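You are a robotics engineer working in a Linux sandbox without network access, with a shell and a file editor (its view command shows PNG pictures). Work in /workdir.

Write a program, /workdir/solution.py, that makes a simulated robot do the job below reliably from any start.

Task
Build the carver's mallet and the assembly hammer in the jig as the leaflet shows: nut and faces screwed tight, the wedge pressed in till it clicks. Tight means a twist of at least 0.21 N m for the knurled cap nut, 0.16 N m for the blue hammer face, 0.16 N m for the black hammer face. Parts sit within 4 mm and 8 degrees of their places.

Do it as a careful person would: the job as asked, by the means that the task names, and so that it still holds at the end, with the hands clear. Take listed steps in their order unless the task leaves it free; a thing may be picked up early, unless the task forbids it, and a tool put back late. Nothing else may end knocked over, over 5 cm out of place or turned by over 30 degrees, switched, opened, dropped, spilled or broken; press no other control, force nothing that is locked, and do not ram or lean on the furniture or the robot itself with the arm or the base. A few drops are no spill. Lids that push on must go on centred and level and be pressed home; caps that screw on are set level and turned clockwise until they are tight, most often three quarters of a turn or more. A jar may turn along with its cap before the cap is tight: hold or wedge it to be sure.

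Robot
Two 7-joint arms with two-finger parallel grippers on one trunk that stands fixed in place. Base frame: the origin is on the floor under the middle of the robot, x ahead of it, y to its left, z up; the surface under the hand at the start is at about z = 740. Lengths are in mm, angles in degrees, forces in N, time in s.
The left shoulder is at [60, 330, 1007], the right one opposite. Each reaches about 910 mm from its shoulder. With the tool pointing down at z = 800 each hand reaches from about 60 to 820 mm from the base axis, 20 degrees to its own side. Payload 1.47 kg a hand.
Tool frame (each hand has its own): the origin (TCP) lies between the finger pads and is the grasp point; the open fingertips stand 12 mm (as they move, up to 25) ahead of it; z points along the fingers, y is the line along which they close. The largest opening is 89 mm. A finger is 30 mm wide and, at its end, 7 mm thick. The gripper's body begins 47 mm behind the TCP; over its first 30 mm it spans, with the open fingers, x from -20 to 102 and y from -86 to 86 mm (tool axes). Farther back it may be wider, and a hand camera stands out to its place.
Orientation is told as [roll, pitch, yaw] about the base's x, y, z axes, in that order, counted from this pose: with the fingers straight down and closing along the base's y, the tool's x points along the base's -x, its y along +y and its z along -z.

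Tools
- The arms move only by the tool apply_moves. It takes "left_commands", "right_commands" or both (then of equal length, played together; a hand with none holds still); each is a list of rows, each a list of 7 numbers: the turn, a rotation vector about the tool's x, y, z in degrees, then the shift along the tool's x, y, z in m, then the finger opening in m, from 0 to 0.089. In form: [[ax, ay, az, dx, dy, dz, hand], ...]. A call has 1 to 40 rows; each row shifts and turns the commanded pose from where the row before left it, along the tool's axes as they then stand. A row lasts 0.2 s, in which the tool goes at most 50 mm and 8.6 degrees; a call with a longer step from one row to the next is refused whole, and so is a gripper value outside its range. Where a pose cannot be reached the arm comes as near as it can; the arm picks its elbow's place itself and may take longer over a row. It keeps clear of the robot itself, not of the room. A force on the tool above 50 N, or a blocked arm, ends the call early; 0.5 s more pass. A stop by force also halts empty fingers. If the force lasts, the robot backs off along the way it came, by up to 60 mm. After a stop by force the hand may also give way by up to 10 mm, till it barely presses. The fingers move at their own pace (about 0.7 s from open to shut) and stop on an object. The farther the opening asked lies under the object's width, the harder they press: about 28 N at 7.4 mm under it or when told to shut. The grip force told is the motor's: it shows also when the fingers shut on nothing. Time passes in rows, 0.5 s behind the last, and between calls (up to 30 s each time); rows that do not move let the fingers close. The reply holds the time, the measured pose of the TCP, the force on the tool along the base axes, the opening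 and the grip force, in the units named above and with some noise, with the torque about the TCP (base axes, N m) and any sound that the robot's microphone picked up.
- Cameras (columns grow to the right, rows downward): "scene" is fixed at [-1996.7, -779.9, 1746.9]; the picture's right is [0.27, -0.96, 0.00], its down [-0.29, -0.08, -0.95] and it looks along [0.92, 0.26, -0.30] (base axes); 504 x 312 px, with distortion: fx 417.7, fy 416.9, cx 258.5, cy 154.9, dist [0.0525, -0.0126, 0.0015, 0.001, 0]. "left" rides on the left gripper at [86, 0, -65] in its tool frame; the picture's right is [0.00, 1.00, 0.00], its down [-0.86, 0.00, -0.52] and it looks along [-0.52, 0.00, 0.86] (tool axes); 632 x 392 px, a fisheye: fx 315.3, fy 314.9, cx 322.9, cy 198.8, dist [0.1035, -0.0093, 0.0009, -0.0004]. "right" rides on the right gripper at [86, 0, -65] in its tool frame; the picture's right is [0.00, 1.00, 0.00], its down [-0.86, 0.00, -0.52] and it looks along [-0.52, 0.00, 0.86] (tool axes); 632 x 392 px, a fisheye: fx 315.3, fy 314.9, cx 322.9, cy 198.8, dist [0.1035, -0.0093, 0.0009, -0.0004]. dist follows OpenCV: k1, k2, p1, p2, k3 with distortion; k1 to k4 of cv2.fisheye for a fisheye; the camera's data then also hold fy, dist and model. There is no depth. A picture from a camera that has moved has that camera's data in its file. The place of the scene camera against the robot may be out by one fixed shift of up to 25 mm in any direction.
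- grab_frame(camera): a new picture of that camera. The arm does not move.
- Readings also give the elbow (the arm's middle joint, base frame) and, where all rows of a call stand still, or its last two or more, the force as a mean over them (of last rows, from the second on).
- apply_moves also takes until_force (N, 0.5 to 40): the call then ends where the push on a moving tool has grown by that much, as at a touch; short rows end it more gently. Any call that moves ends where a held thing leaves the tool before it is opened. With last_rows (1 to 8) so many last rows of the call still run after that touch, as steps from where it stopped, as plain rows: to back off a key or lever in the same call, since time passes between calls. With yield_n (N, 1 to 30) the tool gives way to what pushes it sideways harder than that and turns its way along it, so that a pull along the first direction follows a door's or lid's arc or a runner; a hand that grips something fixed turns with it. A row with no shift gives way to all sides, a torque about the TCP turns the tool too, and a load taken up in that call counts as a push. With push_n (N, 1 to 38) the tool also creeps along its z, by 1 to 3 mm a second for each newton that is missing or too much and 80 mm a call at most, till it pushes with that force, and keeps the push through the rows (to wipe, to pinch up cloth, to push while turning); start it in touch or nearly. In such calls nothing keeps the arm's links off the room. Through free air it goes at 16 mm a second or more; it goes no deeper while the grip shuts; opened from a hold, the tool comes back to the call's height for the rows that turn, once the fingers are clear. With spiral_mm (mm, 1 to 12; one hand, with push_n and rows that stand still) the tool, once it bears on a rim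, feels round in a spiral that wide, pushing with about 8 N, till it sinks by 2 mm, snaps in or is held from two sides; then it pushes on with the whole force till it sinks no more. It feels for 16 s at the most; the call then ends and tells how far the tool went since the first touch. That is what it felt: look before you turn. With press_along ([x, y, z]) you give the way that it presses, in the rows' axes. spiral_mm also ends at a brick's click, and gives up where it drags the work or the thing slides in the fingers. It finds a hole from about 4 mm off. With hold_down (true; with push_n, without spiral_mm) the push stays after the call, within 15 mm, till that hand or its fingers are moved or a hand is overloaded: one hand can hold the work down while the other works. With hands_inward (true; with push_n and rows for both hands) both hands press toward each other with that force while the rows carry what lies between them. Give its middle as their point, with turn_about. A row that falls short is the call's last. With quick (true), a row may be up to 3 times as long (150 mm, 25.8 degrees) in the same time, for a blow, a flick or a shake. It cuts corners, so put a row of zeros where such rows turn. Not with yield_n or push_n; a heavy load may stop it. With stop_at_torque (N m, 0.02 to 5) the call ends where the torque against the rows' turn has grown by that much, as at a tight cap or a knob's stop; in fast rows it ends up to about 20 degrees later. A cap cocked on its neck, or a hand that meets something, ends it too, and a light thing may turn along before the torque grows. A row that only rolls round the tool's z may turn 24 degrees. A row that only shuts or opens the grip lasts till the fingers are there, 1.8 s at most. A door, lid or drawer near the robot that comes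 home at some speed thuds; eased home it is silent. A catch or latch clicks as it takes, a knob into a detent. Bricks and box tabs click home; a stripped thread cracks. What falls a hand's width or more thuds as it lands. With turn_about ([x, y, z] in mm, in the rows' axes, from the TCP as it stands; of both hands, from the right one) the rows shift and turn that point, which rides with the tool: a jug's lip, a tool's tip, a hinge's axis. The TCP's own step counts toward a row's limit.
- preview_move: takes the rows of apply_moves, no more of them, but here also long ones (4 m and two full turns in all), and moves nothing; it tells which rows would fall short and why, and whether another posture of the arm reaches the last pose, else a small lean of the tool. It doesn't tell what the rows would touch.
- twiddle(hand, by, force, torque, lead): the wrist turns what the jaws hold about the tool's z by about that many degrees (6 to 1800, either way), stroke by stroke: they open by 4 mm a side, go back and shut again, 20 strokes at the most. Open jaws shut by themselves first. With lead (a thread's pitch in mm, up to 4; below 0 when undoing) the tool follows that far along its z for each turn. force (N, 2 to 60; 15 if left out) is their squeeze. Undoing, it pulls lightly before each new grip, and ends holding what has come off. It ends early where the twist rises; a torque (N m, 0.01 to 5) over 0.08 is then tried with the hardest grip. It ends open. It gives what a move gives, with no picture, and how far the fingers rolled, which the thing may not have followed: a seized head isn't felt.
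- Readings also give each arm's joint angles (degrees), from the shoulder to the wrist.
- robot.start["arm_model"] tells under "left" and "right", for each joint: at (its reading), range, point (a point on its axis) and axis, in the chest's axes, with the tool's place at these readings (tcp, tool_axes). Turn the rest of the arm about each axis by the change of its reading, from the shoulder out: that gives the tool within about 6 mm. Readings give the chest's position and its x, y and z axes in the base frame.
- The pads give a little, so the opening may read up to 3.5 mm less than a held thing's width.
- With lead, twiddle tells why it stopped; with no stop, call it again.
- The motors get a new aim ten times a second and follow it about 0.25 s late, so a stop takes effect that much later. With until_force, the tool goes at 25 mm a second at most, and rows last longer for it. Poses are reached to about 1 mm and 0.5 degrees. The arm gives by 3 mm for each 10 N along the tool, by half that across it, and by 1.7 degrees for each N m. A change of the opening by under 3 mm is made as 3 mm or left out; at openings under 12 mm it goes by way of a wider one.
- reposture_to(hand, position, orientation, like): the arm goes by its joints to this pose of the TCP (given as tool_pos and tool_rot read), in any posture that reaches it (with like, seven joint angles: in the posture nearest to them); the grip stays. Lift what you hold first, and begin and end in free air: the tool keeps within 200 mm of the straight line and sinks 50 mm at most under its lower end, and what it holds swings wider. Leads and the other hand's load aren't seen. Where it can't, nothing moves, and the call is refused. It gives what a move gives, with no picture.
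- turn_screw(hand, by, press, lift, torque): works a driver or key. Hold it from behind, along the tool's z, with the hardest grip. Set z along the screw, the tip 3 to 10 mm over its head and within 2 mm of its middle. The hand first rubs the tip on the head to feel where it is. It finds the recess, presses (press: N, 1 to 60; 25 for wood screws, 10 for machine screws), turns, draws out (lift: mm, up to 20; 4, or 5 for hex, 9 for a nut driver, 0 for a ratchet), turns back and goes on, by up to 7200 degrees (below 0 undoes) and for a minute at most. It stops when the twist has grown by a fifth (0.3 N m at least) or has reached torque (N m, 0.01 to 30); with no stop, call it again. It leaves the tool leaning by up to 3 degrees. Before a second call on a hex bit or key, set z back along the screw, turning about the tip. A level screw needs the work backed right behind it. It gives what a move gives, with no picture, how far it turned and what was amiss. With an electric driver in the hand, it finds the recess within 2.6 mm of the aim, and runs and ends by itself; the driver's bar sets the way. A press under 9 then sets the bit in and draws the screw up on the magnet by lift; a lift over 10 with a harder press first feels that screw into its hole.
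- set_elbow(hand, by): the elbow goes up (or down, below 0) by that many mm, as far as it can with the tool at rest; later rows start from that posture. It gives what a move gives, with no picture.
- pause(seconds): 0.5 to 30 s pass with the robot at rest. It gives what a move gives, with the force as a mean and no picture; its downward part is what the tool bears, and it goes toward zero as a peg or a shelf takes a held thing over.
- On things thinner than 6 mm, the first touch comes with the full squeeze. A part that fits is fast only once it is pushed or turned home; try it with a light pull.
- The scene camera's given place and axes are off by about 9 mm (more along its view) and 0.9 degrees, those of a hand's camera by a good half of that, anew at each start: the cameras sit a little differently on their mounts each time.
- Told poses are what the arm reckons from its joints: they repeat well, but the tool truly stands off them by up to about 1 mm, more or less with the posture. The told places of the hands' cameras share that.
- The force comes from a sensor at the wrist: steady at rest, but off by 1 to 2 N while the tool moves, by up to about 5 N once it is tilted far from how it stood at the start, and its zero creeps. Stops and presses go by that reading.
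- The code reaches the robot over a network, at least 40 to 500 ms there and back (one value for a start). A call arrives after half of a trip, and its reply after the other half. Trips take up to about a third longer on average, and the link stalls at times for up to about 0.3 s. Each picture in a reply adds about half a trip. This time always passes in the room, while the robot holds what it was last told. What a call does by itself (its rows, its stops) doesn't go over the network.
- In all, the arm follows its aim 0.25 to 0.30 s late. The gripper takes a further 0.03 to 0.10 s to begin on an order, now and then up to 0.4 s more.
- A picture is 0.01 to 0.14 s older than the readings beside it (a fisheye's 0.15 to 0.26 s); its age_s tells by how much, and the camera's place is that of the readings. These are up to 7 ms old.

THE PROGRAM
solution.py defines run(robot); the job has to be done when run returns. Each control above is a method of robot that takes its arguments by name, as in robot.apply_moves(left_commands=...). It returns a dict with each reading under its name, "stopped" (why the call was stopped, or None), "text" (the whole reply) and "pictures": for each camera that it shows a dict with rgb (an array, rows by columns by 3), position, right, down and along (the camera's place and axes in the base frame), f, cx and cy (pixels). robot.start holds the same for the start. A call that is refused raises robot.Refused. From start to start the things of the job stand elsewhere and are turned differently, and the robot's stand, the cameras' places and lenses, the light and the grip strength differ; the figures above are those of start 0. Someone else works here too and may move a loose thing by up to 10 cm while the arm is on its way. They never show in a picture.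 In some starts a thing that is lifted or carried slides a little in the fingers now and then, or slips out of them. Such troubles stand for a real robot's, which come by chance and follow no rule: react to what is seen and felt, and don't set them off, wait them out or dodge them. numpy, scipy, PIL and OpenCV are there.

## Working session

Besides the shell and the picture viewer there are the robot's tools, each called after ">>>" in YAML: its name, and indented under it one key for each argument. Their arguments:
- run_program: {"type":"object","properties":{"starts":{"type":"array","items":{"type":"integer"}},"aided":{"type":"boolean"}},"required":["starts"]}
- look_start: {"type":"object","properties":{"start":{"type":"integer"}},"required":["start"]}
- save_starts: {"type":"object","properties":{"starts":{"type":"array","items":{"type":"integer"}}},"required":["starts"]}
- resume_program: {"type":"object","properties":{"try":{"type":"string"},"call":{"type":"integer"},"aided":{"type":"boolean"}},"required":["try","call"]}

Start 0 reads:
time: 0.0
left_tool_pos: [435.4, 157.6, 1057.5]
left_tool_rot: [0.0, 0.0, 0.1]
left_contact_force: [0.0, 0.0, 0.0]
left_moment: [0.0, 0.0, 0.0]
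left_opening: 88.8
left_grasp_force: 0.1
left_joint angles: [40.1, -13.3, -13.6, 115.6, -3.2, 77.3, -152.5]
left_elbow: [54.0, 351.1, 1304.1]
right_tool_pos: [412.2, -209.4, 1073.0]
right_tool_rot: [-0.2, -0.1, 0.3]
right_contact_force: [0.0, 0.0, 0.0]
right_moment: [0.0, 0.0, 0.0]
right_opening: 88.8
right_grasp_force: 0.1
right_joint angles: [79.3, -32.9, -45.1, 119.0, -22.9, 85.9, -139.4]
right_elbow: [73.1, -463.0, 1273.0]
chest position: [0.1, -0.2, 1007.1]
chest axes: [[1.0, 0.0004, 0.0], [-0.0004, 1.0, 0.0], [0.0, 0.0, 1.0]]
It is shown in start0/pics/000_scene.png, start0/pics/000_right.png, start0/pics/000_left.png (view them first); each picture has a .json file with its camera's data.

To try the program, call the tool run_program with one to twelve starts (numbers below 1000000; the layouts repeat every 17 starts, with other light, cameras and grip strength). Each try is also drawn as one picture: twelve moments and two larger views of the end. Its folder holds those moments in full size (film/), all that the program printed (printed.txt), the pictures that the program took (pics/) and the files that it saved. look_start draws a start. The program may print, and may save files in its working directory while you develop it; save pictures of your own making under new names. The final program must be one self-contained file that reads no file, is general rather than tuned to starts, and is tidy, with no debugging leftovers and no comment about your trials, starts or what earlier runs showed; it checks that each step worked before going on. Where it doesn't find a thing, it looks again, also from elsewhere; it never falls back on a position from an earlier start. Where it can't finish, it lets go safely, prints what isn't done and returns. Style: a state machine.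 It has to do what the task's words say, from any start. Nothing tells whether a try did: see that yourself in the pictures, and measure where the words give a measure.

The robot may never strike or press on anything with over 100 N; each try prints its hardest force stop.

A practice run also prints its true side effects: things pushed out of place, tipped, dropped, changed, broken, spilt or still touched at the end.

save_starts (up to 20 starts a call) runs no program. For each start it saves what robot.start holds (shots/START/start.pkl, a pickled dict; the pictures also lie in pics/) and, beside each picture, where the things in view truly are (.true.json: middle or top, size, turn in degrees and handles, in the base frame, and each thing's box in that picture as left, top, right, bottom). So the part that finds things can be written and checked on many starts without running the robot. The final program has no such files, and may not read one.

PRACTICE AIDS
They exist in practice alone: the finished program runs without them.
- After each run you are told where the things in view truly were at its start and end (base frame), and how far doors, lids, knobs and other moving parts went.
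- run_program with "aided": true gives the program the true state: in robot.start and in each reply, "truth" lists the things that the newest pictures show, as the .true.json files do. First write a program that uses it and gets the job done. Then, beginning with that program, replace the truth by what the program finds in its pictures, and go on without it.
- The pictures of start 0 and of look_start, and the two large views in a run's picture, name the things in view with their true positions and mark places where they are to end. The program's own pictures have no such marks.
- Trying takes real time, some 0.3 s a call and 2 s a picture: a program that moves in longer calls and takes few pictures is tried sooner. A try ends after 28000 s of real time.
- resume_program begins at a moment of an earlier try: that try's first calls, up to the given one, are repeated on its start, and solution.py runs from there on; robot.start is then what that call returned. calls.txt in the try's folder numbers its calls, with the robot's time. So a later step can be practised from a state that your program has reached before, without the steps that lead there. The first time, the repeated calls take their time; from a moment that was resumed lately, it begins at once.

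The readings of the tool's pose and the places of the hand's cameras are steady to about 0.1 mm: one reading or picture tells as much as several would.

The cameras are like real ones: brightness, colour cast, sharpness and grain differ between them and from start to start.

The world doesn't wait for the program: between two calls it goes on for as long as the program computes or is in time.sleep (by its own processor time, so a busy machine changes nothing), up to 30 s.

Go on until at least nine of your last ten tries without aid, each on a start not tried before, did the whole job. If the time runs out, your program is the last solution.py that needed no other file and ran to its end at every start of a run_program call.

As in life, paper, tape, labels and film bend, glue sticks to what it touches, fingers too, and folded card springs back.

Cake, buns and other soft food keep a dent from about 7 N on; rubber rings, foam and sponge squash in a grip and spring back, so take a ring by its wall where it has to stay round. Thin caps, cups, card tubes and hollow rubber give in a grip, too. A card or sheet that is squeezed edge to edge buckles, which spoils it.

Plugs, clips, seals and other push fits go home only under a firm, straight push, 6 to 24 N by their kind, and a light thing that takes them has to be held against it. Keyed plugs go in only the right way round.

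```bash
cd /workdir; ls -laR . | head -50; for f in start0/pics/*.json; do echo $f; cat $f; echo; done; nproc; free -g; python3 -c "import cv2, scipy, numpy; print(cv2.__version__, scipy.__version__, numpy.__version__)"
```

```text
.:
total 16
drwxr-xr-x  4 agent agent 4096 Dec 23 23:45 .
drwxr-xr-x 22 root  root  4096 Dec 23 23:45 ..
drwxr-xr-x  2 agent agent 4096 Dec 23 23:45 pics
drwxr-xr-x  3 agent agent 4096 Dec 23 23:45 start0

./pics:
total 8
drwxr-xr-x 2 agent agent 4096 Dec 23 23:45 .
drwxr-xr-x 4 agent agent 4096 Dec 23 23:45 ..

./start0:
total 12
drwxr-xr-x 3 agent agent 4096 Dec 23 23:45 .
drwxr-xr-x 4 agent agent 4096 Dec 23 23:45 ..
drwxr-xr-x 2 agent agent 4096 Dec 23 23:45 pics

./start0/pics:
total 940
drwxr-xr-x 2 agent agent   4096 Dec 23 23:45 .
drwxr-xr-x 3 agent agent   4096 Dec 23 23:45 ..
-rw-r--r-- 1 agent agent    268 Jan  1  1970 000_left.json
-rw-r--r-- 1 agent agent 358776 Jan  1  1970 000_left.png
-rw-r--r-- 1 agent agent    272 Jan  1  1970 000_right.json
-rw-r--r-- 1 agent agent 388782 Jan  1  1970 000_right.png
-rw-r--r-- 1 agent agent    276 Jan  1  1970 000_scene.json
-rw-r--r-- 1 agent agent 191696 Jan  1  1970 000_scene.png
start0/pics/000_left.json
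{"position": [349.8, 157.8, 1121.7], "right": [-0.0029, 1.0, 0.0007], "down": [0.8561, 0.0022, 0.517], "along": [0.517, 0.0021, -0.8561], "f": 315.3, "cx": 322.9, "cy": 198.8, "fy": 314.9, "dist": [0.1035, -0.0093, 0.0009, -0.0004], "model": "fisheye", "age_s": 0.171}
start0/pics/000_right.json
{"position": [325.1, -209.1, 1137.3], "right": [-0.0069, 1.0, -0.0016], "down": [0.8555, 0.0067, 0.5179], "along": [0.5179, 0.0023, -0.8555], "f": 315.3, "cx": 322.9, "cy": 198.8, "fy": 314.9, "dist": [0.1035, -0.0093, 0.0009, -0.0004], "model": "fisheye", "age_s": 0.252}
start0/pics/000_scene.json
{"position": [-1996.7, -779.9, 1746.9], "right": [0.2723, -0.9622, 0.0], "down": [-0.2876, -0.0814, -0.9543], "along": [0.9182, 0.2599, -0.2989], "f": 417.7, "cx": 258.5, "cy": 154.9, "fy": 416.9, "dist": [0.0525, -0.0126, 0.0015, 0.001, 0], "model": "radial", "age_s": 0.114}
2
               total        used        free      shared  buff/cache   available
Mem:               3           0           3           0           0           3
Swap:              0           0           0
4.12.0 1.16.1 2.3.5
```

View /workdir/start0/pics/000_scene.png

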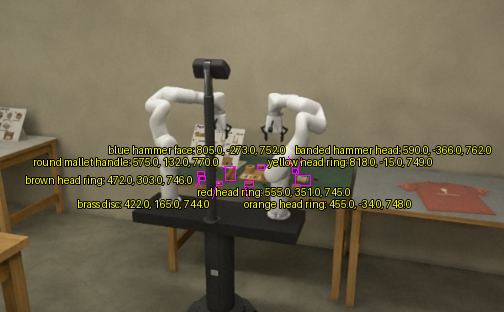

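View /workdir/start0/pics/000_right.png

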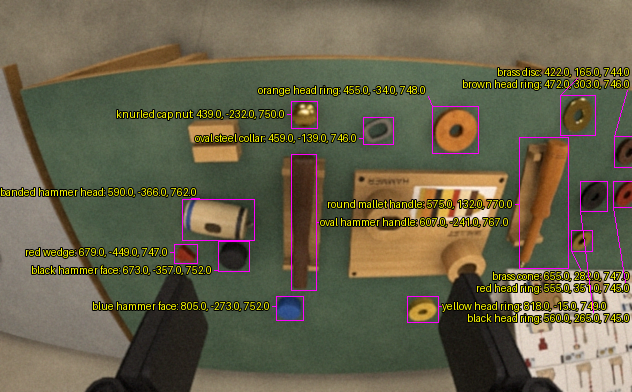

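View /workdir/start0/pics/000_left.png

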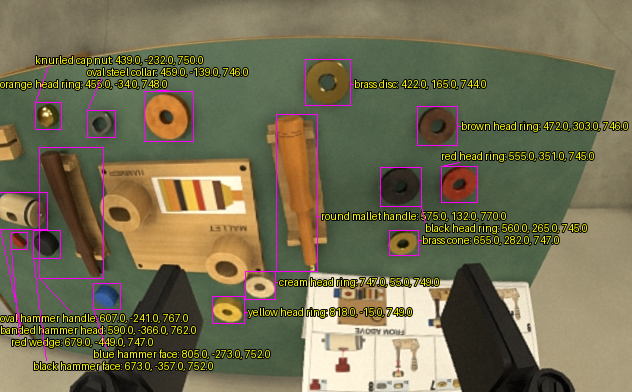

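>>> save_starts:
  starts: [0,1,2,3,4,5,6,7,8,9,10,11,12,13,14,15,16]

```text
shots/0: start.pkl, pics/000_scene.true.json, pics/000_right.true.json, pics/000_left.true.json
shots/1: start.pkl, pics/000_scene.true.json, pics/000_right.true.json, pics/000_left.true.json
shots/2: start.pkl, pics/000_scene.true.json, pics/000_right.true.json, pics/000_left.true.json
shots/3: start.pkl, pics/000_scene.true.json, pics/000_right.true.json, pics/000_left.true.json
shots/4: start.pkl, pics/000_scene.true.json, pics/000_right.true.json, pics/000_left.true.json
shots/5: start.pkl, pics/000_scene.true.json, pics/000_right.true.json, pics/000_left.true.json
shots/6: start.pkl, pics/000_scene.true.json, pics/000_right.true.json, pics/000_left.true.json
shots/7: start.pkl, pics/000_scene.true.json, pics/000_right.true.json, pics/000_left.true.json
shots/8: start.pkl, pics/000_scene.true.json, pics/000_right.true.json, pics/000_left.true.json
shots/9: start.pkl, pics/000_scene.true.json, pics/000_right.true.json, pics/000_left.true.json
shots/10: start.pkl, pics/000_scene.true.json, pics/000_right.true.json, pics/000_left.true.json
shots/11: start.pkl, pics/000_scene.true.json, pics/000_right.true.json, pics/000_left.true.json
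shots/12: start.pkl, pics/000_scene.true.json, pics/000_right.true.json, pics/000_left.true.json
shots/13: start.pkl, pics/000_scene.true.json, pics/000_right.true.json, pics/000_left.true.json
shots/14: start.pkl, pics/000_scene.true.json, pics/000_right.true.json, pics/000_left.true.json
shots/15: start.pkl, pics/000_scene.true.json, pics/000_right.true.json, pics/000_left.true.json
shots/16: start.pkl, pics/000_scene.true.json, pics/000_right.true.json, pics/000_left.true.json
```

>>> look_start:
  start: 1

```text
time: 0.0
left_tool_pos: [454.5, 87.9, 1034.8]
left_tool_rot: [0.0, 0.0, 0.1]
left_contact_force: [0.0, 0.0, 0.0]
left_moment: [0.0, 0.0, 0.0]
left_opening: 88.7
left_grasp_force: 0.0
left_joint angles: [28.8, -3.1, 2.7, 109.2, 0.2, 73.9, -148.5]
left_elbow: [90.9, 310.0, 1302.0]
right_tool_pos: [416.9, -202.1, 1078.2]
right_tool_rot: [0.0, 0.0, 0.0]
right_contact_force: [0.0, 0.0, 0.0]
right_moment: [0.0, 0.0, 0.0]
right_opening: 88.7
right_grasp_force: 0.0
right_joint angles: [80.4, -31.2, -45.8, 117.1, -21.9, 86.1, -139.4]
right_elbow: [77.0, -455.1, 1276.8]
chest position: [-0.1, 0.0, 1007.0]
chest axes: [[1.0, 0.0004, 0.0], [-0.0004, 1.0, 0.0], [0.0, 0.0, 1.0]]
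pictures: runs/002_start1/pics/000_scene.png, runs/002_start1/pics/000_right.png, runs/002_start1/pics/000_left.png
```

```bash
cd /workdir; cat shots/0/pics/000_left.true.json; echo; cat shots/0/pics/000_right.true.json; echo; cat shots/0/pics/000_scene.true.json; python3 -c "
import pickle
d=pickle.load(open('shots/0/start.pkl','rb'))
for k,v in d.items():
    if k!='pictures': print(k,repr(v))
for k,v in d['pictures'].items():
    print(k,{a:b for a,b in v.items() if a!='rgb'})
"; ls shots/0/pics
```

```text
{"time_s": 0.0, "things": [{"name": "round mallet handle", "centre": [575.0, 132.0, 770.0], "size": [32.0, 32.0, 235.0], "yaw": -84.0, "tilt": 90, "foot_top_z": [751.0, 788.0], "box": [276, 114, 317, 271]}, {"name": "brass cone", "centre": [655.0, 282.0, 747.0], "size": [43.0, 43.0, 14.0], "yaw": -17.0, "tilt": 0, "foot_top_z": [740.0, 754.0], "box": [389, 230, 418, 255]}, {"name": "brown head ring", "centre": [472.0, 303.0, 746.0], "size": [47.0, 47.0, 12.0], "yaw": 63.0, "tilt": 0, "foot_top_z": [740.0, 752.0], "box": [417, 106, 457, 145]}, {"name": "cream head ring", "centre": [747.0, 55.0, 749.0], "size": [50.0, 50.0, 18.0], "yaw": -97.0, "tilt": 0, "foot_top_z": [740.0, 758.0], "box": [245, 271, 275, 299]}, {"name": "red head ring", "centre": [555.0, 351.0, 745.0], "size": [52.0, 52.0, 10.0], "yaw": -122.0, "tilt": 0, "foot_top_z": [740.0, 750.0], "box": [441, 166, 477, 202]}, {"name": "yellow head ring", "centre": [818.0, -15.0, 749.0], "size": [54.0, 54.0, 18.0], "yaw": -93.0, "tilt": 0, "foot_top_z": [740.0, 758.0], "box": [212, 296, 244, 323]}, {"name": "black head ring", "centre": [560.0, 265.0, 745.0], "size": [56.0, 56.0, 10.0], "yaw": -100.0, "tilt": 0, "foot_top_z": [740.0, 750.0], "box": [380, 167, 421, 206]}, {"name": "orange head ring", "centre":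 [455.0, -34.0, 748.0], "size": [58.0, 58.0, 16.0], "yaw": -78.0, "tilt": 0, "foot_top_z": [740.0, 756.0], "box": [144, 91, 193, 141]}, {"name": "brass disc", "centre": [422.0, 165.0, 744.0], "size": [52.0, 52.0, 8.0], "yaw": -103.0, "tilt": 0, "foot_top_z": [740.0, 748.0], "box": [305, 59, 350, 105]}, {"name": "oval hammer handle", "centre": [607.0, -241.0, 767.0], "size": [32.0, 23.0, 237.0], "yaw": -93.0, "tilt": 90, "foot_top_z": [755.0, 780.0], "box": [39, 147, 103, 278]}, {"name": "oval steel collar", "centre": [459.0, -139.0, 746.0], "size": [38.0, 27.0, 12.0], "yaw": -64.0, "tilt": 0, "foot_top_z": [740.0, 752.0], "box": [87, 110, 115, 137]}, {"name": "banded hammer head", "centre": [590.0, -366.0, 762.0], "size": [44.0, 50.0, 108.0], "yaw": 3.0, "tilt": 90, "foot_top_z": [740.0, 784.0], "box": [-6, 192, 47, 229]}, {"name": "knurled cap nut", "centre": [439.0, -232.0, 750.0], "size": [32.0, 32.0, 20.0], "yaw": -155.0, "tilt": 0, "foot_top_z": [740.0, 760.0], "box": [35, 102, 61, 129]}, {"name": "red wedge", "centre": [679.0, -449.0, 747.0], "size": [32.0, 14.0, 33.0], "yaw": -144.0, "tilt": 90, "foot_top_z": [740.0, 754.0], "box": [11, 232, 27, 249]}, {"name": "blue hammer face", "centre": [805.0, -273.0, 752.0], "size": [46.0, 46.0, 24.0], "yaw": -109.0, "tilt": 0, "foot_top_z": [740.0, 764.0], "box": [93, 283, 120, 309]}, {"name": "black hammer face", "centre": [673.0, -357.0, 752.0], "size": [46.0, 46.0, 25.0], "yaw": -87.0, "tilt": 180, "foot_top_z": [740.0, 764.0], "box": [33, 230, 60, 258]}]}
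{"time_s": 0.0, "things": [{"name": "round mallet handle", "centre": [575.0, 132.0, 770.0], "size": [32.0, 32.0, 235.0], "yaw": -84.0, "tilt": 90, "foot_top_z": [751.0, 788.0], "box": [519, 137, 568, 268]}, {"name": "brass cone", "centre": [655.0, 282.0, 747.0], "size": [43.0, 43.0, 14.0], "yaw": -17.0, "tilt": 0, "foot_top_z": [740.0, 754.0], "box": [571, 230, 592, 251]}, {"name": "brown head ring", "centre": [472.0, 303.0, 746.0], "size": [47.0, 47.0, 12.0], "yaw": 63.0, "tilt": 0, "foot_top_z": [740.0, 752.0], "box": [614, 136, 640, 167]}, {"name": "cream head ring", "centre": [747.0, 55.0, 749.0], "size": [50.0, 50.0, 18.0], "yaw": -97.0, "tilt": 0, "foot_top_z": [740.0, 758.0]}, {"name": "red head ring", "centre": [555.0, 351.0, 745.0], "size": [52.0, 52.0, 10.0], "yaw": -122.0, "tilt": 0, "foot_top_z": [740.0, 750.0], "box": [613, 181, 637, 207]}, {"name": "yellow head ring", "centre": [818.0, -15.0, 749.0], "size": [54.0, 54.0, 18.0], "yaw": -93.0, "tilt": 0, "foot_top_z": [740.0, 758.0], "box": [407, 296, 438, 322]}, {"name": "black head ring", "centre": [560.0, 265.0, 745.0], "size": [56.0, 56.0, 10.0], "yaw": -100.0, "tilt": 0, "foot_top_z": [740.0, 750.0], "box": [580, 181, 607, 211]}, {"name": "orange head ring", "centre": [455.0, -34.0, 748.0], "size": [58.0, 58.0, 16.0], "yaw": -78.0, "tilt": 0, "foot_top_z": [740.0, 756.0], "box": [432, 106, 478, 153]}, {"name": "brass disc", "centre": [422.0, 165.0, 744.0], "size": [52.0, 52.0, 8.0], "yaw": -103.0, "tilt": 0, "foot_top_z": [740.0, 748.0], "box": [560, 95, 595, 135]}, {"name": "oval hammer handle", "centre": [607.0, -241.0, 767.0], "size": [32.0, 23.0, 237.0], "yaw": -93.0, "tilt": 90, "foot_top_z": [755.0, 780.0], "box": [291, 154, 316, 290]}, {"name": "oval steel collar", "centre": [459.0, -139.0, 746.0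], "size": [38.0, 27.0, 12.0], "yaw": -64.0, "tilt": 0, "foot_top_z": [740.0, 752.0], "box": [363, 117, 393, 144]}, {"name": "banded hammer head", "centre": [590.0, -366.0, 762.0], "size": [44.0, 50.0, 108.0], "yaw": 3.0, "tilt": 90, "foot_top_z": [740.0, 784.0], "box": [182, 199, 254, 240]}, {"name": "knurled cap nut", "centre": [439.0, -232.0, 750.0], "size": [32.0, 32.0, 20.0], "yaw": -155.0, "tilt": 0, "foot_top_z": [740.0, 760.0], "box": [291, 101, 317, 128]}, {"name": "red wedge", "centre": [679.0, -449.0, 747.0], "size": [32.0, 14.0, 33.0], "yaw": -144.0, "tilt": 90, "foot_top_z": [740.0, 754.0], "box": [174, 244, 197, 263]}, {"name": "blue hammer face", "centre": [805.0, -273.0, 752.0], "size": [46.0, 46.0, 24.0], "yaw": -109.0, "tilt": 0, "foot_top_z": [740.0, 764.0], "box": [276, 296, 303, 320]}, {"name": "black hammer face", "centre": [673.0, -357.0, 752.0], "size": [46.0, 46.0, 25.0], "yaw": -87.0, "tilt": 180, "foot_top_z": [740.0, 764.0], "box": [218, 241, 249, 271]}]}
{"time_s": 0.0, "things": [{"name": "round mallet handle", "centre": [575.0, 132.0, 770.0], "size": [32.0, 32.0, 235.0], "yaw": -84.0, "tilt": 90, "foot_top_z": [751.0, 788.0], "box": [225, 166, 235, 180]}, {"name": "brass cone", "centre": [655.0, 282.0, 747.0], "size": [43.0, 43.0, 14.0], "yaw": -17.0, "tilt": 0, "foot_top_z": [740.0, 754.0]}, {"name": "brown head ring", "centre": [472.0, 303.0, 746.0], "size": [47.0, 47.0, 12.0], "yaw": 63.0, "tilt": 0, "foot_top_z": [740.0, 752.0], "box": [199, 176, 205, 180]}, {"name": "cream head ring", "centre": [747.0, 55.0, 749.0], "size": [50.0, 50.0, 18.0], "yaw": -97.0, "tilt": 0, "foot_top_z": [740.0, 758.0]}, {"name": "red head ring", "centre": [555.0, 351.0, 745.0], "size": [52.0, 52.0, 10.0], "yaw": -122.0, "tilt": 0, "foot_top_z": [740.0, 750.0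], "box": [197, 171, 204, 175]}, {"name": "yellow head ring", "centre": [818.0, -15.0, 749.0], "size": [54.0, 54.0, 18.0], "yaw": -93.0, "tilt": 0, "foot_top_z": [740.0, 758.0], "box": [257, 164, 264, 169]}, {"name": "black head ring", "centre": [560.0, 265.0, 745.0], "size": [56.0, 56.0, 10.0], "yaw": -100.0, "tilt": 0, "foot_top_z": [740.0, 750.0]}, {"name": "orange head ring", "centre": [455.0, -34.0, 748.0], "size": [58.0, 58.0, 16.0], "yaw": -78.0, "tilt": 0, "foot_top_z": [740.0, 756.0], "box": [244, 181, 253, 186]}, {"name": "brass disc", "centre": [422.0, 165.0, 744.0], "size": [52.0, 52.0, 8.0], "yaw": -103.0, "tilt": 0, "foot_top_z": [740.0, 748.0], "box": [216, 181, 222, 185]}, {"name": "oval hammer handle", "centre": [607.0, -241.0, 767.0], "size": [32.0, 23.0, 237.0], "yaw": -93.0, "tilt": 90, "foot_top_z": [755.0, 780.0]}, {"name": "oval steel collar", "centre": [459.0, -139.0, 746.0], "size": [38.0, 27.0, 12.0], "yaw": -64.0, "tilt": 0, "foot_top_z": [740.0, 752.0]}, {"name": "banded hammer head", "centre": [590.0, -366.0, 762.0], "size": [44.0, 50.0, 108.0], "yaw": 3.0, "tilt": 90, "foot_top_z": [740.0, 784.0], "box": [295, 175, 310, 185]}, {"name": "knurled cap nut", "centre": [439.0, -232.0, 750.0], "size": [32.0, 32.0, 20.0], "yaw": -155.0, "tilt": 0, "foot_top_z": [740.0, 760.0]}, {"name": "red wedge", "centre": [679.0, -449.0, 747.0], "size": [32.0, 14.0, 33.0], "yaw": -144.0, "tilt": 90, "foot_top_z": [740.0, 754.0]}, {"name": "blue hammer face", "centre": [805.0, -273.0, 752.0], "size": [46.0, 46.0, 24.0], "yaw": -109.0, "tilt": 0, "foot_top_z": [740.0, 764.0], "box": [292, 168, 298, 173]}, {"name": "black hammer face", "centre": [673.0, -357.0, 752.0], "size": [46.0, 46.0, 25.0], "yaw": -87.0, "tilt": 180, "foot_top_z": [740.0, 764.0]}]}stopped None
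text 'time: 0.0\nleft_tool_pos: [435.4, 157.6, 1057.5]\nleft_tool_rot: [0.0, 0.0, 0.1]\nleft_contact_force: [0.0, 0.0, 0.0]\nleft_moment: [0.0, 0.0, 0.0]\nleft_opening: 88.8\nleft_grasp_force: 0.1\nleft_joint angles: [40.1, -13.3, -13.6, 115.6, -3.2, 77.3, -152.5]\nleft_elbow: [54.0, 351.1, 1304.1]\nright_tool_pos: [412.2, -209.4, 1073.0]\nright_tool_rot: [-0.2, -0.1, 0.3]\nright_contact_force: [0.0, 0.0, 0.0]\nright_moment: [0.0, 0.0, 0.0]\nright_opening: 88.8\nright_grasp_force: 0.1\nright_joint angles: [79.3, -32.9, -45.1, 119.0, -22.9, 85.9, -139.4]\nright_elbow: [73.1, -463.0, 1273.0]\nchest position: [0.1, -0.2, 1007.1]\nchest axes: [[1.0, 0.0004, 0.0], [-0.0004, 1.0, 0.0], [0.0, 0.0, 1.0]]'
time 0.0
left_tool_pos [435.4, 157.6, 1057.5]
left_tool_rot [0.0, 0.0, 0.1]
left_contact_force [0.0, 0.0, 0.0]
left_moment [0.0, 0.0, 0.0]
left_opening 88.8
left_grasp_force 0.1
left_joint angles [40.1, -13.3, -13.6, 115.6, -3.2, 77.3, -152.5]
left_elbow [54.0, 351.1, 1304.1]
right_tool_pos [412.2, -209.4, 1073.0]
right_tool_rot [-0.2, -0.1, 0.3]
right_contact_force [0.0, 0.0, 0.0]
right_moment [0.0, 0.0, 0.0]
right_opening 88.8
right_grasp_force 0.1
right_joint angles [79.3, -32.9, -45.1, 119.0, -22.9, 85.9, -139.4]
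right_elbow [73.1, -463.0, 1273.0]
chest position [0.1, -0.2, 1007.1]
chest axes [[1.0, 0.0004, 0.0], [-0.0004, 1.0, 0.0], [0.0, 0.0, 1.0]]
arm_model {'left': {'at': [40.06, -13.29, -13.64, 115.64, -3.15, 77.27, -152.45], 'range': [[-175.0, 175.0], [-116.0, 118.0], [-175.0, 175.0], [-3.0, 181.0], [-175.0, 175.0], [-95.0, 178.0], [-175.0, 175.0]], 'point': [[60.0, 330.0, 0.0], [60.0, 330.0, 0.0], [8.5, 373.3, 285.2], [54.4, 350.9, 296.9], [368.0, 192.7, 297.1], [368.0, 192.7, 297.1], [435.4, 157.6, 200.1]], 'axis': [[0.0, 0.0, -1.0], [0.6436, 0.7654, 0.0], [0.1759, -0.1479, -0.9732], [0.4497, 0.8915, -0.0542], [-0.8656, 0.45, 0.2198], [0.4612, 0.8873, -0.0005], [-0.0003, 0.0007, 1.0]], 'slides': [False, False, False, False, False, False, False], 'tcp': [435.5, 157.5, 50.3], 'tool_axes': [[-1.0, -0.0015, -0.0003], [-0.0015, 1.0, -0.0007], [0.0003, -0.0007, -1.0]]}, 'right': {'at': [79.27, -32.93, -45.07, 119.03, -22.88, 85.94, -139.4], 'range': [[-175.0, 175.0], [-116.0, 118.0], [-175.0, 175.0], [-3.0, 181.0], [-175.0, 175.0], [-95.0, 178.0], [-175.0, 175.0]], 'point': [[60.0, -330.0, 0.0], [60.0, -330.0, 0.0], [30.3, -486.5, 245.9], [72.7, -462.8, 266.1], [354.3, -258.4, 312.8], [354.3, -258.4, 312.8], [411.9, -208.9, 215.8]], 'axis': [[0.0, 0.0, 1.0], [-0.9825, 0.1862, 0.0], [-0.1012, -0.5341, 0.8394], [-0.5832, 0.7154, 0.3849], [0.7538, 0.6532, -0.0717], [-0.655, 0.7556, -0.0032], [0.0014, -0.003, -1.0]], 'slides': [False, False, False, False, False, False, False], 'tcp': [412.1, -209.3, 66.0], 'tool_axes': [[-1.0, -0.0056, -0.0014], [-0.0056, 1.0, -0.003], [0.0014, -0.003, -1.0]]}}
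scene {'position': array([-1996.7,  -779.9,  1746.9]), 'right': array([ 0.2723, -0.9622,  0.    ]), 'down': array([-0.2876, -0.0814, -0.9543]), 'along': array([ 0.9182,  0.2599, -0.2989]), 'f': 417.7, 'cx': 258.5, 'cy': 154.9, 'fy': 416.9, 'dist': array([ 0.0525, -0.0126,  0.0015,  0.001 ,  0.    ]), 'model': 'radial', 'age_s': 0.114}
right {'position': array([ 325.1, -209.1, 1137.3]), 'right': array([-0.0069,  1.    , -0.0016]), 'down': array([0.8555, 0.0067, 0.5179]), 'along': array([ 0.5179,  0.0023, -0.8555]), 'f': 315.3, 'cx': 322.9, 'cy': 198.8, 'fy': 314.9, 'dist': array([ 0.1035, -0.0093,  0.0009, -0.0004]), 'model': 'fisheye', 'age_s': 0.252}
left {'position': array([ 349.8,  157.8, 1121.7]), 'right': array([-2.9e-03,  1.0e+00,  7.0e-04]), 'down': array([0.8561, 0.0022, 0.517 ]), 'along': array([ 0.517 ,  0.0021, -0.8561]), 'f': 315.3, 'cx': 322.9, 'cy': 198.8, 'fy': 314.9, 'dist': array([ 0.1035, -0.0093,  0.0009, -0.0004]), 'model': 'fisheye', 'age_s': 0.171}
000_left.json
000_left.png
000_left.true.json
000_right.json
000_right.png
000_right.true.json
000_scene.json
000_scene.png
000_scene.true.json
```

View /workdir/runs/002_start1/pics/000_left.png

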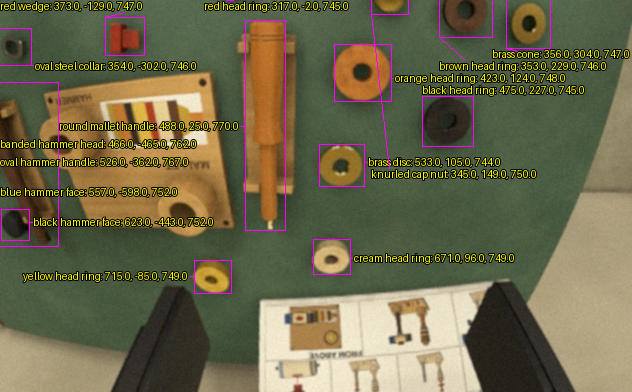

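View /workdir/runs/002_start1/pics/000_right.png

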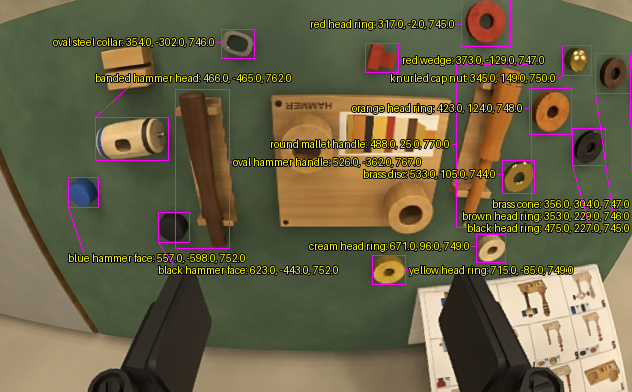

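```bash
cd /workdir; cat > tab.py <<'E'
import json,pickle,collections
T=collections.defaultdict(dict)
for s in range(17):
    for c in ['left','right','scene']:
        for t in json.load(open(f'shots/{s}/pics/000_{c}.true.json'))['things']:
            T[t['name']][s]=t
for n in T:
    print(n)
    for s,t in T[n].items(): print('  ',s,[int(x) for x in t['centre']],[int(x) for x in t['size']],int(t['yaw']),t['tilt'],{k:v for k,v in t.items() if k not in('name','centre','size','yaw','tilt','box','foot_top_z')} or '')
for s in range(17):
    d=pickle.load(open(f'shots/{s}/start.pkl','rb'))
    print(s,d['left_tool_pos'],d['right_tool_pos'],d['chest position'],d['pictures']['scene']['position'],d['pictures']['left']['f'],d['pictures']['left']['rgb'].shape)
E
python3 tab.py
```

```text
round mallet handle
   0 [575, 132, 770] [32, 32, 235] -84 90 
   1 [488, 25, 770] [32, 32, 235] -94 90 
   2 [589, 70, 770] [32, 32, 235] -91 90 
   3 [528, 186, 770] [32, 32, 235] -85 90 
   4 [522, 180, 770] [32, 32, 235] -91 90 
   5 [481, 111, 770] [32, 32, 235] -80 90 
   6 [527, 228, 770] [32, 32, 235] -88 90 
   7 [384, 129, 770] [32, 32, 235] -87 90 
   8 [552, 78, 770] [32, 32, 235] -97 90 
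   9 [473, 140, 770] [32, 32, 235] -87 90 
   10 [525, 167, 770] [32, 32, 235] -80 90 
   11 [472, 130, 770] [32, 32, 235] -91 90 
   12 [572, 75, 770] [32, 32, 235] -79 90 
   13 [522, 230, 770] [32, 32, 235] -91 90 
   14 [547, 138, 770] [32, 32, 235] -91 90 
   15 [535, 174, 770] [32, 32, 235] -93 90 
   16 [444, 178, 770] [32, 32, 235] -80 90 
brass cone
   0 [655, 282, 747] [43, 43, 14] -17 0 
   1 [356, 304, 747] [43, 43, 14] -122 0 
   2 [426, 125, 747] [43, 43, 14] -73 0 
   3 [463, 471, 747] [43, 43, 14] -102 0 
   4 [463, 363, 747] [43, 43, 14] -113 0 
   5 [396, 439, 747] [43, 43, 14] 175 0 
   6 [546, 299, 747] [43, 43, 14] -17 0 
   7 [332, 268, 747] [43, 43, 14] 164 0 
   8 [501, 421, 747] [43, 43, 14] -69 0 
   9 [346, 17, 747] [43, 43, 14] -146 0 
   10 [403, 438, 747] [43, 43, 14] 102 0 
   11 [346, 224, 747] [43, 43, 14] -162 0 
   12 [750, 44, 747] [43, 43, 14] -8 0 
   13 [391, 81, 747] [43, 43, 14] 104 0 
   14 [617, 316, 747] [43, 43, 14] 72 0 
   15 [712, 318, 747] [43, 43, 14] 144 0 
   16 [529, 346, 747] [43, 43, 14] 35 0 
brown head ring
   0 [472, 303, 746] [47, 47, 12] 63 0 
   1 [353, 229, 746] [47, 47, 12] 8 0 
   2 [648, 256, 746] [47, 47, 12] 54 0 
   3 [636, 318, 746] [47, 47, 12] -3 0 
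   4 [362, 159, 746] [47, 47, 12] 15 0 
   5 [578, 393, 746] [47, 47, 12] -138 0 
   6 [582, 419, 746] [47, 47, 12] 160 0 
   7 [364, 453, 746] [47, 47, 12] 4 0 
   8 [751, 321, 746] [47, 47, 12] 20 0 
   9 [320, 266, 746] [47, 47, 12] -117 0 
   10 [477, 478, 746] [47, 47, 12] 128 0 
   11 [456, 398, 746] [47, 47, 12] 113 0 
   12 [613, 366, 746] [47, 47, 12] -122 0 
   13 [708, 319, 746] [47, 47, 12] -107 0 
   14 [694, 257, 746] [47, 47, 12] -65 0 
   15 [616, 366, 746] [47, 47, 12] 108 0 
   16 [502, 447, 746] [47, 47, 12] -46 0 
cream head ring
   0 [747, 55, 749] [50, 50, 18] -97 0 
   1 [671, 96, 749] [50, 50, 18] 150 0 
   2 [643, 147, 749] [50, 50, 18] 114 0 
   3 [740, 354, 749] [50, 50, 18] 68 0 
   4 [559, 506, 749] [50, 50, 18] -112 0 
   5 [680, 359, 749] [50, 50, 18] -54 0 
   6 [428, 408, 749] [50, 50, 18] 2 0 
   7 [672, 32, 749] [50, 50, 18] -109 0 
   8 [773, 1, 749] [50, 50, 18] -85 0 
   9 [643, 172, 749] [50, 50, 18] 128 0 
   10 [505, 354, 749] [50, 50, 18] 106 0 
   11 [713, -55, 749] [50, 50, 18] 11 0 
   12 [790, -33, 749] [50, 50, 18] 3 0 
   13 [761, -43, 749] [50, 50, 18] -152 0 
   14 [388, 362, 749] [50, 50, 18] -64 0 
   15 [705, 219, 749] [50, 50, 18] 31 0 
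   16 [595, 260, 749] [50, 50, 18] -96 0 
red head ring
   0 [555, 351, 745] [52, 52, 10] -122 0 
   1 [317, -2, 745] [52, 52, 10] -108 0 
   2 [435, 244, 745] [52, 52, 10] 136 0 
   3 [687, 490, 745] [52, 52, 10] -147 0 
   4 [688, 197, 745] [52, 52, 10] 68 0 
   5 [353, 305, 745] [52, 52, 10] -33 0 
   6 [427, 320, 745] [52, 52, 10] 176 0 
   7 [256, 263, 745] [52, 52, 10] -110 0 
   8 [471, 193, 745] [52, 52, 10] -109 0 
   9 [468, 374, 745] [52, 52, 10] -149 0 
   10 [393, 297, 745] [52, 52, 10] -151 0 
   11 [305, 148, 745] [52, 52, 10] 87 0 
   12 [573, 268, 745] [52, 52, 10] -94 0 
   13 [598, 325, 745] [52, 52, 10] 176 0 
   14 [489, 270, 745] [52, 52, 10] -80 0 
   15 [601, 279, 745] [52, 52, 10] -17 0 
   16 [387, 372, 745] [52, 52, 10] 11 0 
yellow head ring
   0 [818, -15, 749] [54, 54, 18] -93 0 
   1 [715, -85, 749] [54, 54, 18] -133 0 
   2 [823, -40, 749] [54, 54, 18] -145 0 
   3 [552, 376, 749] [54, 54, 18] -16 0 
   4 [574, 289, 749] [54, 54, 18] 59 0 
   5 [505, 216, 749] [54, 54, 18] -103 0 
   6 [711, 87, 749] [54, 54, 18] -3 0 
   7 [620, 118, 749] [54, 54, 18] 158 0 
   8 [776, -142, 749] [54, 54, 18] -66 0 
   9 [555, 216, 749] [54, 54, 18] -90 0 
   10 [667, 279, 749] [54, 54, 18] -159 0 
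   11 [357, 25, 749] [54, 54, 18] -144 0 
   12 [597, 169, 749] [54, 54, 18] -178 0 
   13 [465, 453, 749] [54, 54, 18] -63 0 
   14 [715, 117, 749] [54, 54, 18] -6 0 
   15 [699, 60, 749] [54, 54, 18] 138 0 
   16 [308, 387, 749] [54, 54, 18] 93 0 
black head ring
   0 [560, 265, 745] [56, 56, 10] -100 0 
   1 [475, 227, 745] [56, 56, 10] -149 0 
   2 [473, 340, 745] [56, 56, 10] -93 0 
   3 [711, 186, 745] [56, 56, 10] -80 0 
   4 [736, -8, 745] [56, 56, 10] -11 0 
   5 [526, 312, 745] [56, 56, 10] -3 0 
   6 [741, 185, 745] [56, 56, 10] -27 0 
   7 [457, 239, 745] [56, 56, 10] -74 0 
   8 [595, 239, 745] [56, 56, 10] -131 0 
   9 [569, 301, 745] [56, 56, 10] -32 0 
   10 [668, 409, 745] [56, 56, 10] -150 0 
   11 [659, 169, 745] [56, 56, 10] -90 0 
   12 [660, 252, 745] [56, 56, 10] -21 0 
   13 [618, 446, 745] [56, 56, 10] -83 0 
   14 [616, 234, 745] [56, 56, 10] -178 0 
   15 [514, 277, 745] [56, 56, 10] 116 0 
   16 [358, 478, 745] [56, 56, 10] 152 0 
orange head ring
   0 [455, -34, 748] [58, 58, 16] -78 0 
   1 [423, 124, 748] [58, 58, 16] -62 0 
   2 [543, 249, 748] [58, 58, 16] -167 0 
   3 [477, 289, 748] [58, 58, 16] -73 0 
   4 [347, 281, 748] [58, 58, 16] -4 0 
   5 [443, 350, 748] [58, 58, 16] 8 0 
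   6 [672, 440, 748] [58, 58, 16] -168 0 
   7 [535, 356, 748] [58, 58, 16] -15 0 
   8 [747, 133, 748] [58, 58, 16] -18 0 
   9 [453, 233, 748] [58, 58, 16] 34 0 
   10 [506, 258, 748] [58, 58, 16] 169 0 
   11 [552, 247, 748] [58, 58, 16] 121 0 
   12 [748, 296, 748] [58, 58, 16] 165 0 
   13 [371, 538, 748] [58, 58, 16] -169 0 
   14 [726, -101, 748] [58, 58, 16] -105 0 
   15 [403, 293, 748] [58, 58, 16] 132 0 
   16 [378, 265, 748] [58, 58, 16] -97 0 
brass disc
   0 [422, 165, 744] [52, 52, 8] -103 0 
   1 [533, 105, 744] [52, 52, 8] -72 0 
   2 [429, -30, 744] [52, 52, 8] 125 0 
   3 [402, 86, 744] [52, 52, 8] -17 0 
   4 [372, 11, 744] [52, 52, 8] -16 0 
   5 [658, 125, 744] [52, 52, 8] 78 0 
   6 [365, 128, 744] [52, 52, 8] -8 0 
   7 [321, 46, 744] [52, 52, 8] 77 0 
   8 [463, -16, 744] [52, 52, 8] -29 0 
   9 [311, 118, 744] [52, 52, 8] -172 0 
   10 [358, 213, 744] [52, 52, 8] 105 0 
   11 [301, -69, 744] [52, 52, 8] -84 0 
   12 [449, -81, 744] [52, 52, 8] -36 0 
   13 [456, 314, 744] [52, 52, 8] 37 0 
   14 [396, 21, 744] [52, 52, 8] 175 0 
   15 [363, 147, 744] [52, 52, 8] -28 0 
   16 [335, 3, 744] [52, 52, 8] -98 0 
oval hammer handle
   0 [607, -241, 767] [32, 23, 237] -93 90 
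   1 [526, -362, 767] [32, 23, 237] -90 90 
   2 [516, -275, 767] [32, 23, 237] -86 90 
   3 [625, -182, 767] [32, 23, 237] -103 90 
   4 [552, -185, 767] [32, 23, 237] -81 90 
   5 [648, -236, 767] [32, 23, 237] -91 90 
   6 [586, -147, 767] [32, 23, 237] -93 90 
   7 [433, -214, 767] [32, 23, 237] -92 90 
   8 [540, -274, 767] [32, 23, 237] -102 90 
   9 [431, -225, 767] [32, 23, 237] -80 90 
   10 [495, -192, 767] [32, 23, 237] -94 90 
   11 [472, -234, 767] [32, 23, 237] -110 90 
   12 [604, -262, 767] [32, 23, 237] -92 90 
   13 [499, -131, 767] [32, 23, 237] -96 90 
   14 [484, -244, 767] [32, 23, 237] -91 90 
   15 [554, -200, 767] [32, 23, 237] -83 90 
   16 [455, -194, 767] [32, 23, 237] -88 90 
oval steel collar
   0 [459, -139, 746] [38, 27, 12] -64 0 
   1 [354, -302, 746] [38, 27, 12] 69 0 
   2 [424, -179, 746] [38, 27, 12] 129 0 
   3 [471, 72, 746] [38, 27, 12] -121 0 
   4 [388, -87, 746] [38, 27, 12] -135 0 
   5 [793, -58, 746] [38, 27, 12] -50 0 
   6 [406, -82, 746] [38, 27, 12] 33 0 
   7 [277, -276, 746] [38, 27, 12] 22 0 
   8 [447, -186, 746] [38, 27, 12] 148 0 
   9 [669, -132, 746] [38, 27, 12] -102 0 
   10 [740, -96, 746] [38, 27, 12] -114 0 
   11 [390, -74, 746] [38, 27, 12] 161 0 
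   12 [741, -461, 746] [38, 27, 12] 7 0 
   13 [393, 156, 746] [38, 27, 12] -44 0 
   14 [377, 257, 746] [38, 27, 12] 99 0 
   15 [389, 63, 746] [38, 27, 12] -98 0 
   16 [361, -83, 746] [38, 27, 12] -38 0 
banded hammer head
   0 [590, -366, 762] [44, 50, 108] 3 90 
   1 [466, -465, 762] [44, 50, 108] 26 90 
   2 [563, -422, 762] [44, 50, 108] 42 90 
   3 [565, -338, 762] [44, 50, 108] 21 90 
   4 [521, -367, 762] [44, 50, 108] 12 90 
   5 [504, -374, 762] [44, 50, 108] 42 90 
   6 [531, -279, 762] [44, 50, 108] 43 90 
   7 [437, -359, 762] [44, 50, 108] 30 90 
   8 [554, -402, 762] [44, 50, 108] 24 90 
   9 [458, -370, 762] [44, 50, 108] 23 90 
   10 [506, -309, 762] [44, 50, 108] 7 90 
   11 [492, -397, 762] [44, 50, 108] 9 90 
   12 [587, -390, 762] [44, 50, 108] 38 90 
   13 [511, -258, 762] [44, 50, 108] 13 90 
   14 [510, -408, 762] [44, 50, 108] 39 90 
   15 [517, -340, 762] [44, 50, 108] 8 90 
   16 [484, -308, 762] [44, 50, 108] 31 90 
knurled cap nut
   0 [439, -232, 750] [32, 32, 20] -155 0 
   1 [345, 149, 750] [32, 32, 20] 120 0 
   2 [794, -118, 750] [32, 32, 20] -165 0 
   3 [438, -72, 750] [32, 32, 20] -59 0 
   4 [421, 75, 750] [32, 32, 20] 94 0 
   5 [368, 227, 750] [32, 32, 20] -74 0 
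   6 [417, 50, 750] [32, 32, 20] -44 0 
   7 [314, -40, 750] [32, 32, 20] -115 0 
   8 [468, -95, 750] [32, 32, 20] 98 0 
   9 [348, -85, 750] [32, 32, 20] 108 0 
   10 [361, -114, 750] [32, 32, 20] -29 0 
   11 [299, -149, 750] [32, 32, 20] 103 0 
   12 [428, 186, 750] [32, 32, 20] 52 0 
   13 [402, -30, 750] [32, 32, 20] 127 0 
   14 [529, 203, 750] [32, 32, 20] 92 0 
   15 [422, -67, 750] [32, 32, 20] 135 0 
   16 [640, 183, 750] [32, 32, 20] -178 0 
red wedge
   0 [679, -449, 747] [32, 14, 33] -144 90 
   1 [373, -129, 747] [32, 14, 33] -11 90 
   2 [672, -518, 747] [32, 14, 33] -109 90 
   3 [462, -206, 747] [32, 14, 33] -14 90 
   4 [717, -116, 747] [32, 14, 33] 115 90 
   5 [619, -403, 747] [32, 14, 33] 145 90 
   6 [430, -151, 747] [32, 14, 33] -97 90 
   7 [358, -290, 747] [32, 14, 33] 59 90 
   8 [653, -572, 747] [32, 14, 33] 121 90 
   9 [472, -489, 747] [32, 14, 33] -134 90 
   10 [396, 68, 747] [32, 14, 33] 65 90 
   11 [301, -384, 747] [32, 14, 33] 42 90 
   12 [787, -330, 747] [32, 14, 33] 96 90 
   13 [589, -232, 747] [32, 14, 33] -3 90 
   14 [594, -379, 747] [32, 14, 33] -109 90 
   15 [340, -281, 747] [32, 14, 33] 64 90 
   16 [651, -401, 747] [32, 14, 33] 121 90 
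blue hammer face
   0 [805, -273, 752] [46, 46, 24] -109 0 
   1 [557, -598, 752] [46, 46, 24] -174 0 
   2 [869, -235, 752] [46, 46, 24] -49 0 
   3 [815, -129, 752] [46, 46, 24] 21 0 
   4 [425, -398, 752] [46, 46, 24] -132 0 
   5 [697, -411, 752] [46, 46, 24] 127 0 
   6 [604, -412, 752] [46, 46, 24] 86 0 
   7 [532, -470, 752] [46, 46, 24] 96 0 
   8 [686, -474, 752] [46, 46, 24] 83 0 
   9 [721, -373, 752] [46, 46, 24] -153 0 
   10 [692, -307, 752] [46, 46, 24] 47 0 
   11 [716, -425, 752] [46, 46, 24] 2 0 
   12 [498, -524, 752] [46, 46, 24] 173 0 
   13 [586, -323, 752] [46, 46, 24] -6 0 
   14 [676, -247, 752] [46, 46, 24] 82 0 
   15 [736, -260, 752] [46, 46, 24] -179 0 
   16 [485, -426, 752] [46, 46, 24] 89 0 
black hammer face
   0 [673, -357, 752] [46, 46, 25] -87 180 
   1 [623, -443, 752] [46, 46, 25] -62 180 
   2 [676, -291, 752] [46, 46, 25] -94 180 
   3 [793, -213, 752] [46, 46, 25] -121 180 
   4 [743, -281, 752] [46, 46, 25] -128 180 
   5 [585, -322, 752] [46, 46, 25] -91 180 
   6 [650, -267, 752] [46, 46, 25] -114 180 
   7 [564, -280, 752] [46, 46, 25] -90 180 
   8 [706, -391, 752] [46, 46, 25] -102 180 
   9 [664, -269, 752] [46, 46, 25] -93 180 
   10 [590, -311, 752] [46, 46, 25] -101 180 
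   11 [643, -258, 752] [46, 46, 25] -130 180 
   12 [675, -359, 752] [46, 46, 25] -88 180 
   13 [726, -198, 752] [46, 46, 25] -75 180 
   14 [712, -330, 752] [46, 46, 25] -61 180 
   15 [595, -302, 752] [46, 46, 25] -115 180 
   16 [583, -318, 752] [46, 46, 25] -115 180 
0 [435.4, 157.6, 1057.5] [412.2, -209.4, 1073.0] [0.1, -0.2, 1007.1] [-1996.7  -779.9  1746.9] 315.3 (392, 632, 3)
1 [454.5, 87.9, 1034.8] [416.9, -202.1, 1078.2] [-0.1, 0.0, 1007.0] [-1092.5  -855.1  2141.2] 315.3 (392, 632, 3)
2 [442.2, 136.9, 1042.8] [458.3, -219.8, 1001.7] [-0.1, -0.1, 1007.2] [-1137.8 -1021.5  1524.4] 315.3 (392, 632, 3)
3 [365.0, 142.5, 1082.7] [446.1, -122.8, 1034.8] [-0.2, -0.0, 1007.0] [ -219.4 -1422.3  1464.6] 315.3 (392, 632, 3)
4 [424.9, 182.5, 1013.2] [378.1, -101.6, 1066.6] [-0.2, 0.0, 1006.9] [-1654.7  -707.5  1400.8] 315.3 (392, 632, 3)
5 [404.9, 223.7, 1041.9] [371.5, -123.9, 1092.0] [0.0, 0.1, 1007.1] [-488.  -678.7 2311.6] 315.3 (392, 632, 3)
6 [414.4, 207.0, 1088.6] [437.6, -152.0, 1056.2] [-0.0, -0.0, 1007.0] [-1103.8  -695.7  2065.8] 315.3 (392, 632, 3)
7 [432.9, 163.8, 1056.2] [394.6, -241.4, 1081.6] [-0.1, 0.1, 1007.1] [-190.5 -817.3 2182.5] 315.3 (392, 632, 3)
8 [377.8, 103.2, 1078.6] [419.8, -195.1, 1049.2] [0.1, 0.1, 1006.9] [-1389.8  -556.1  2240.7] 315.3 (392, 632, 3)
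9 [432.6, 165.9, 1033.2] [423.4, -187.3, 1083.7] [0.0, -0.0, 1007.0] [-1596.4  -435.2  2196.5] 315.3 (392, 632, 3)
10 [430.6, 240.4, 1012.7] [449.0, -112.2, 1034.6] [-0.0, -0.0, 1007.0] [-2048.3  -683.3  1709.5] 315.3 (392, 632, 3)
11 [442.2, 137.6, 1057.4] [439.4, -220.0, 1043.4] [0.1, 0.0, 1007.1] [-1681.2  -441.1  2022.7] 315.3 (392, 632, 3)
12 [438.0, 149.1, 1057.6] [421.2, -192.0, 1036.0] [-0.1, 0.2, 1006.9] [-1684.2  -826.   1191.5] 315.3 (392, 632, 3)
13 [353.0, 169.2, 1105.7] [431.6, -168.1, 1002.6] [0.2, 0.1, 1007.1] [-1329.2 -1191.8  1408.4] 315.3 (392, 632, 3)
14 [415.6, 204.1, 1060.5] [363.4, -146.9, 1099.8] [-0.1, -0.1, 1007.1] [   23.4 -1066.8  1586.7] 315.3 (392, 632, 3)
15 [419.3, 196.2, 1050.4] [361.0, -151.5, 1084.6] [0.1, -0.0, 1007.0] [-1267.8  -930.   1194.3] 315.3 (392, 632, 3)
16 [404.3, 225.8, 1043.4] [387.3, -57.1, 1063.8] [-0.0, -0.0, 1007.1] [-1677.   -730.   1445.6] 315.3 (392, 632, 3)
```

```bash
cd /workdir; mkdir -p v; python3 -c "
from PIL import Image
for k,ss in enumerate([range(0,6),range(6,12),range(12,17)]):
    W=Image.new('RGB',(632*3,392*4))
    for i,s in enumerate(ss):
        for j,c in enumerate(['right','left']):
            im=Image.open(f'shots/{s}/pics/000_{c}.png'); 
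            W.paste(im,((i%3)*632,((i//3)*2+j)*392))
    W.save(f'v/m{k}.png')
"
```

```text
(no output)
```

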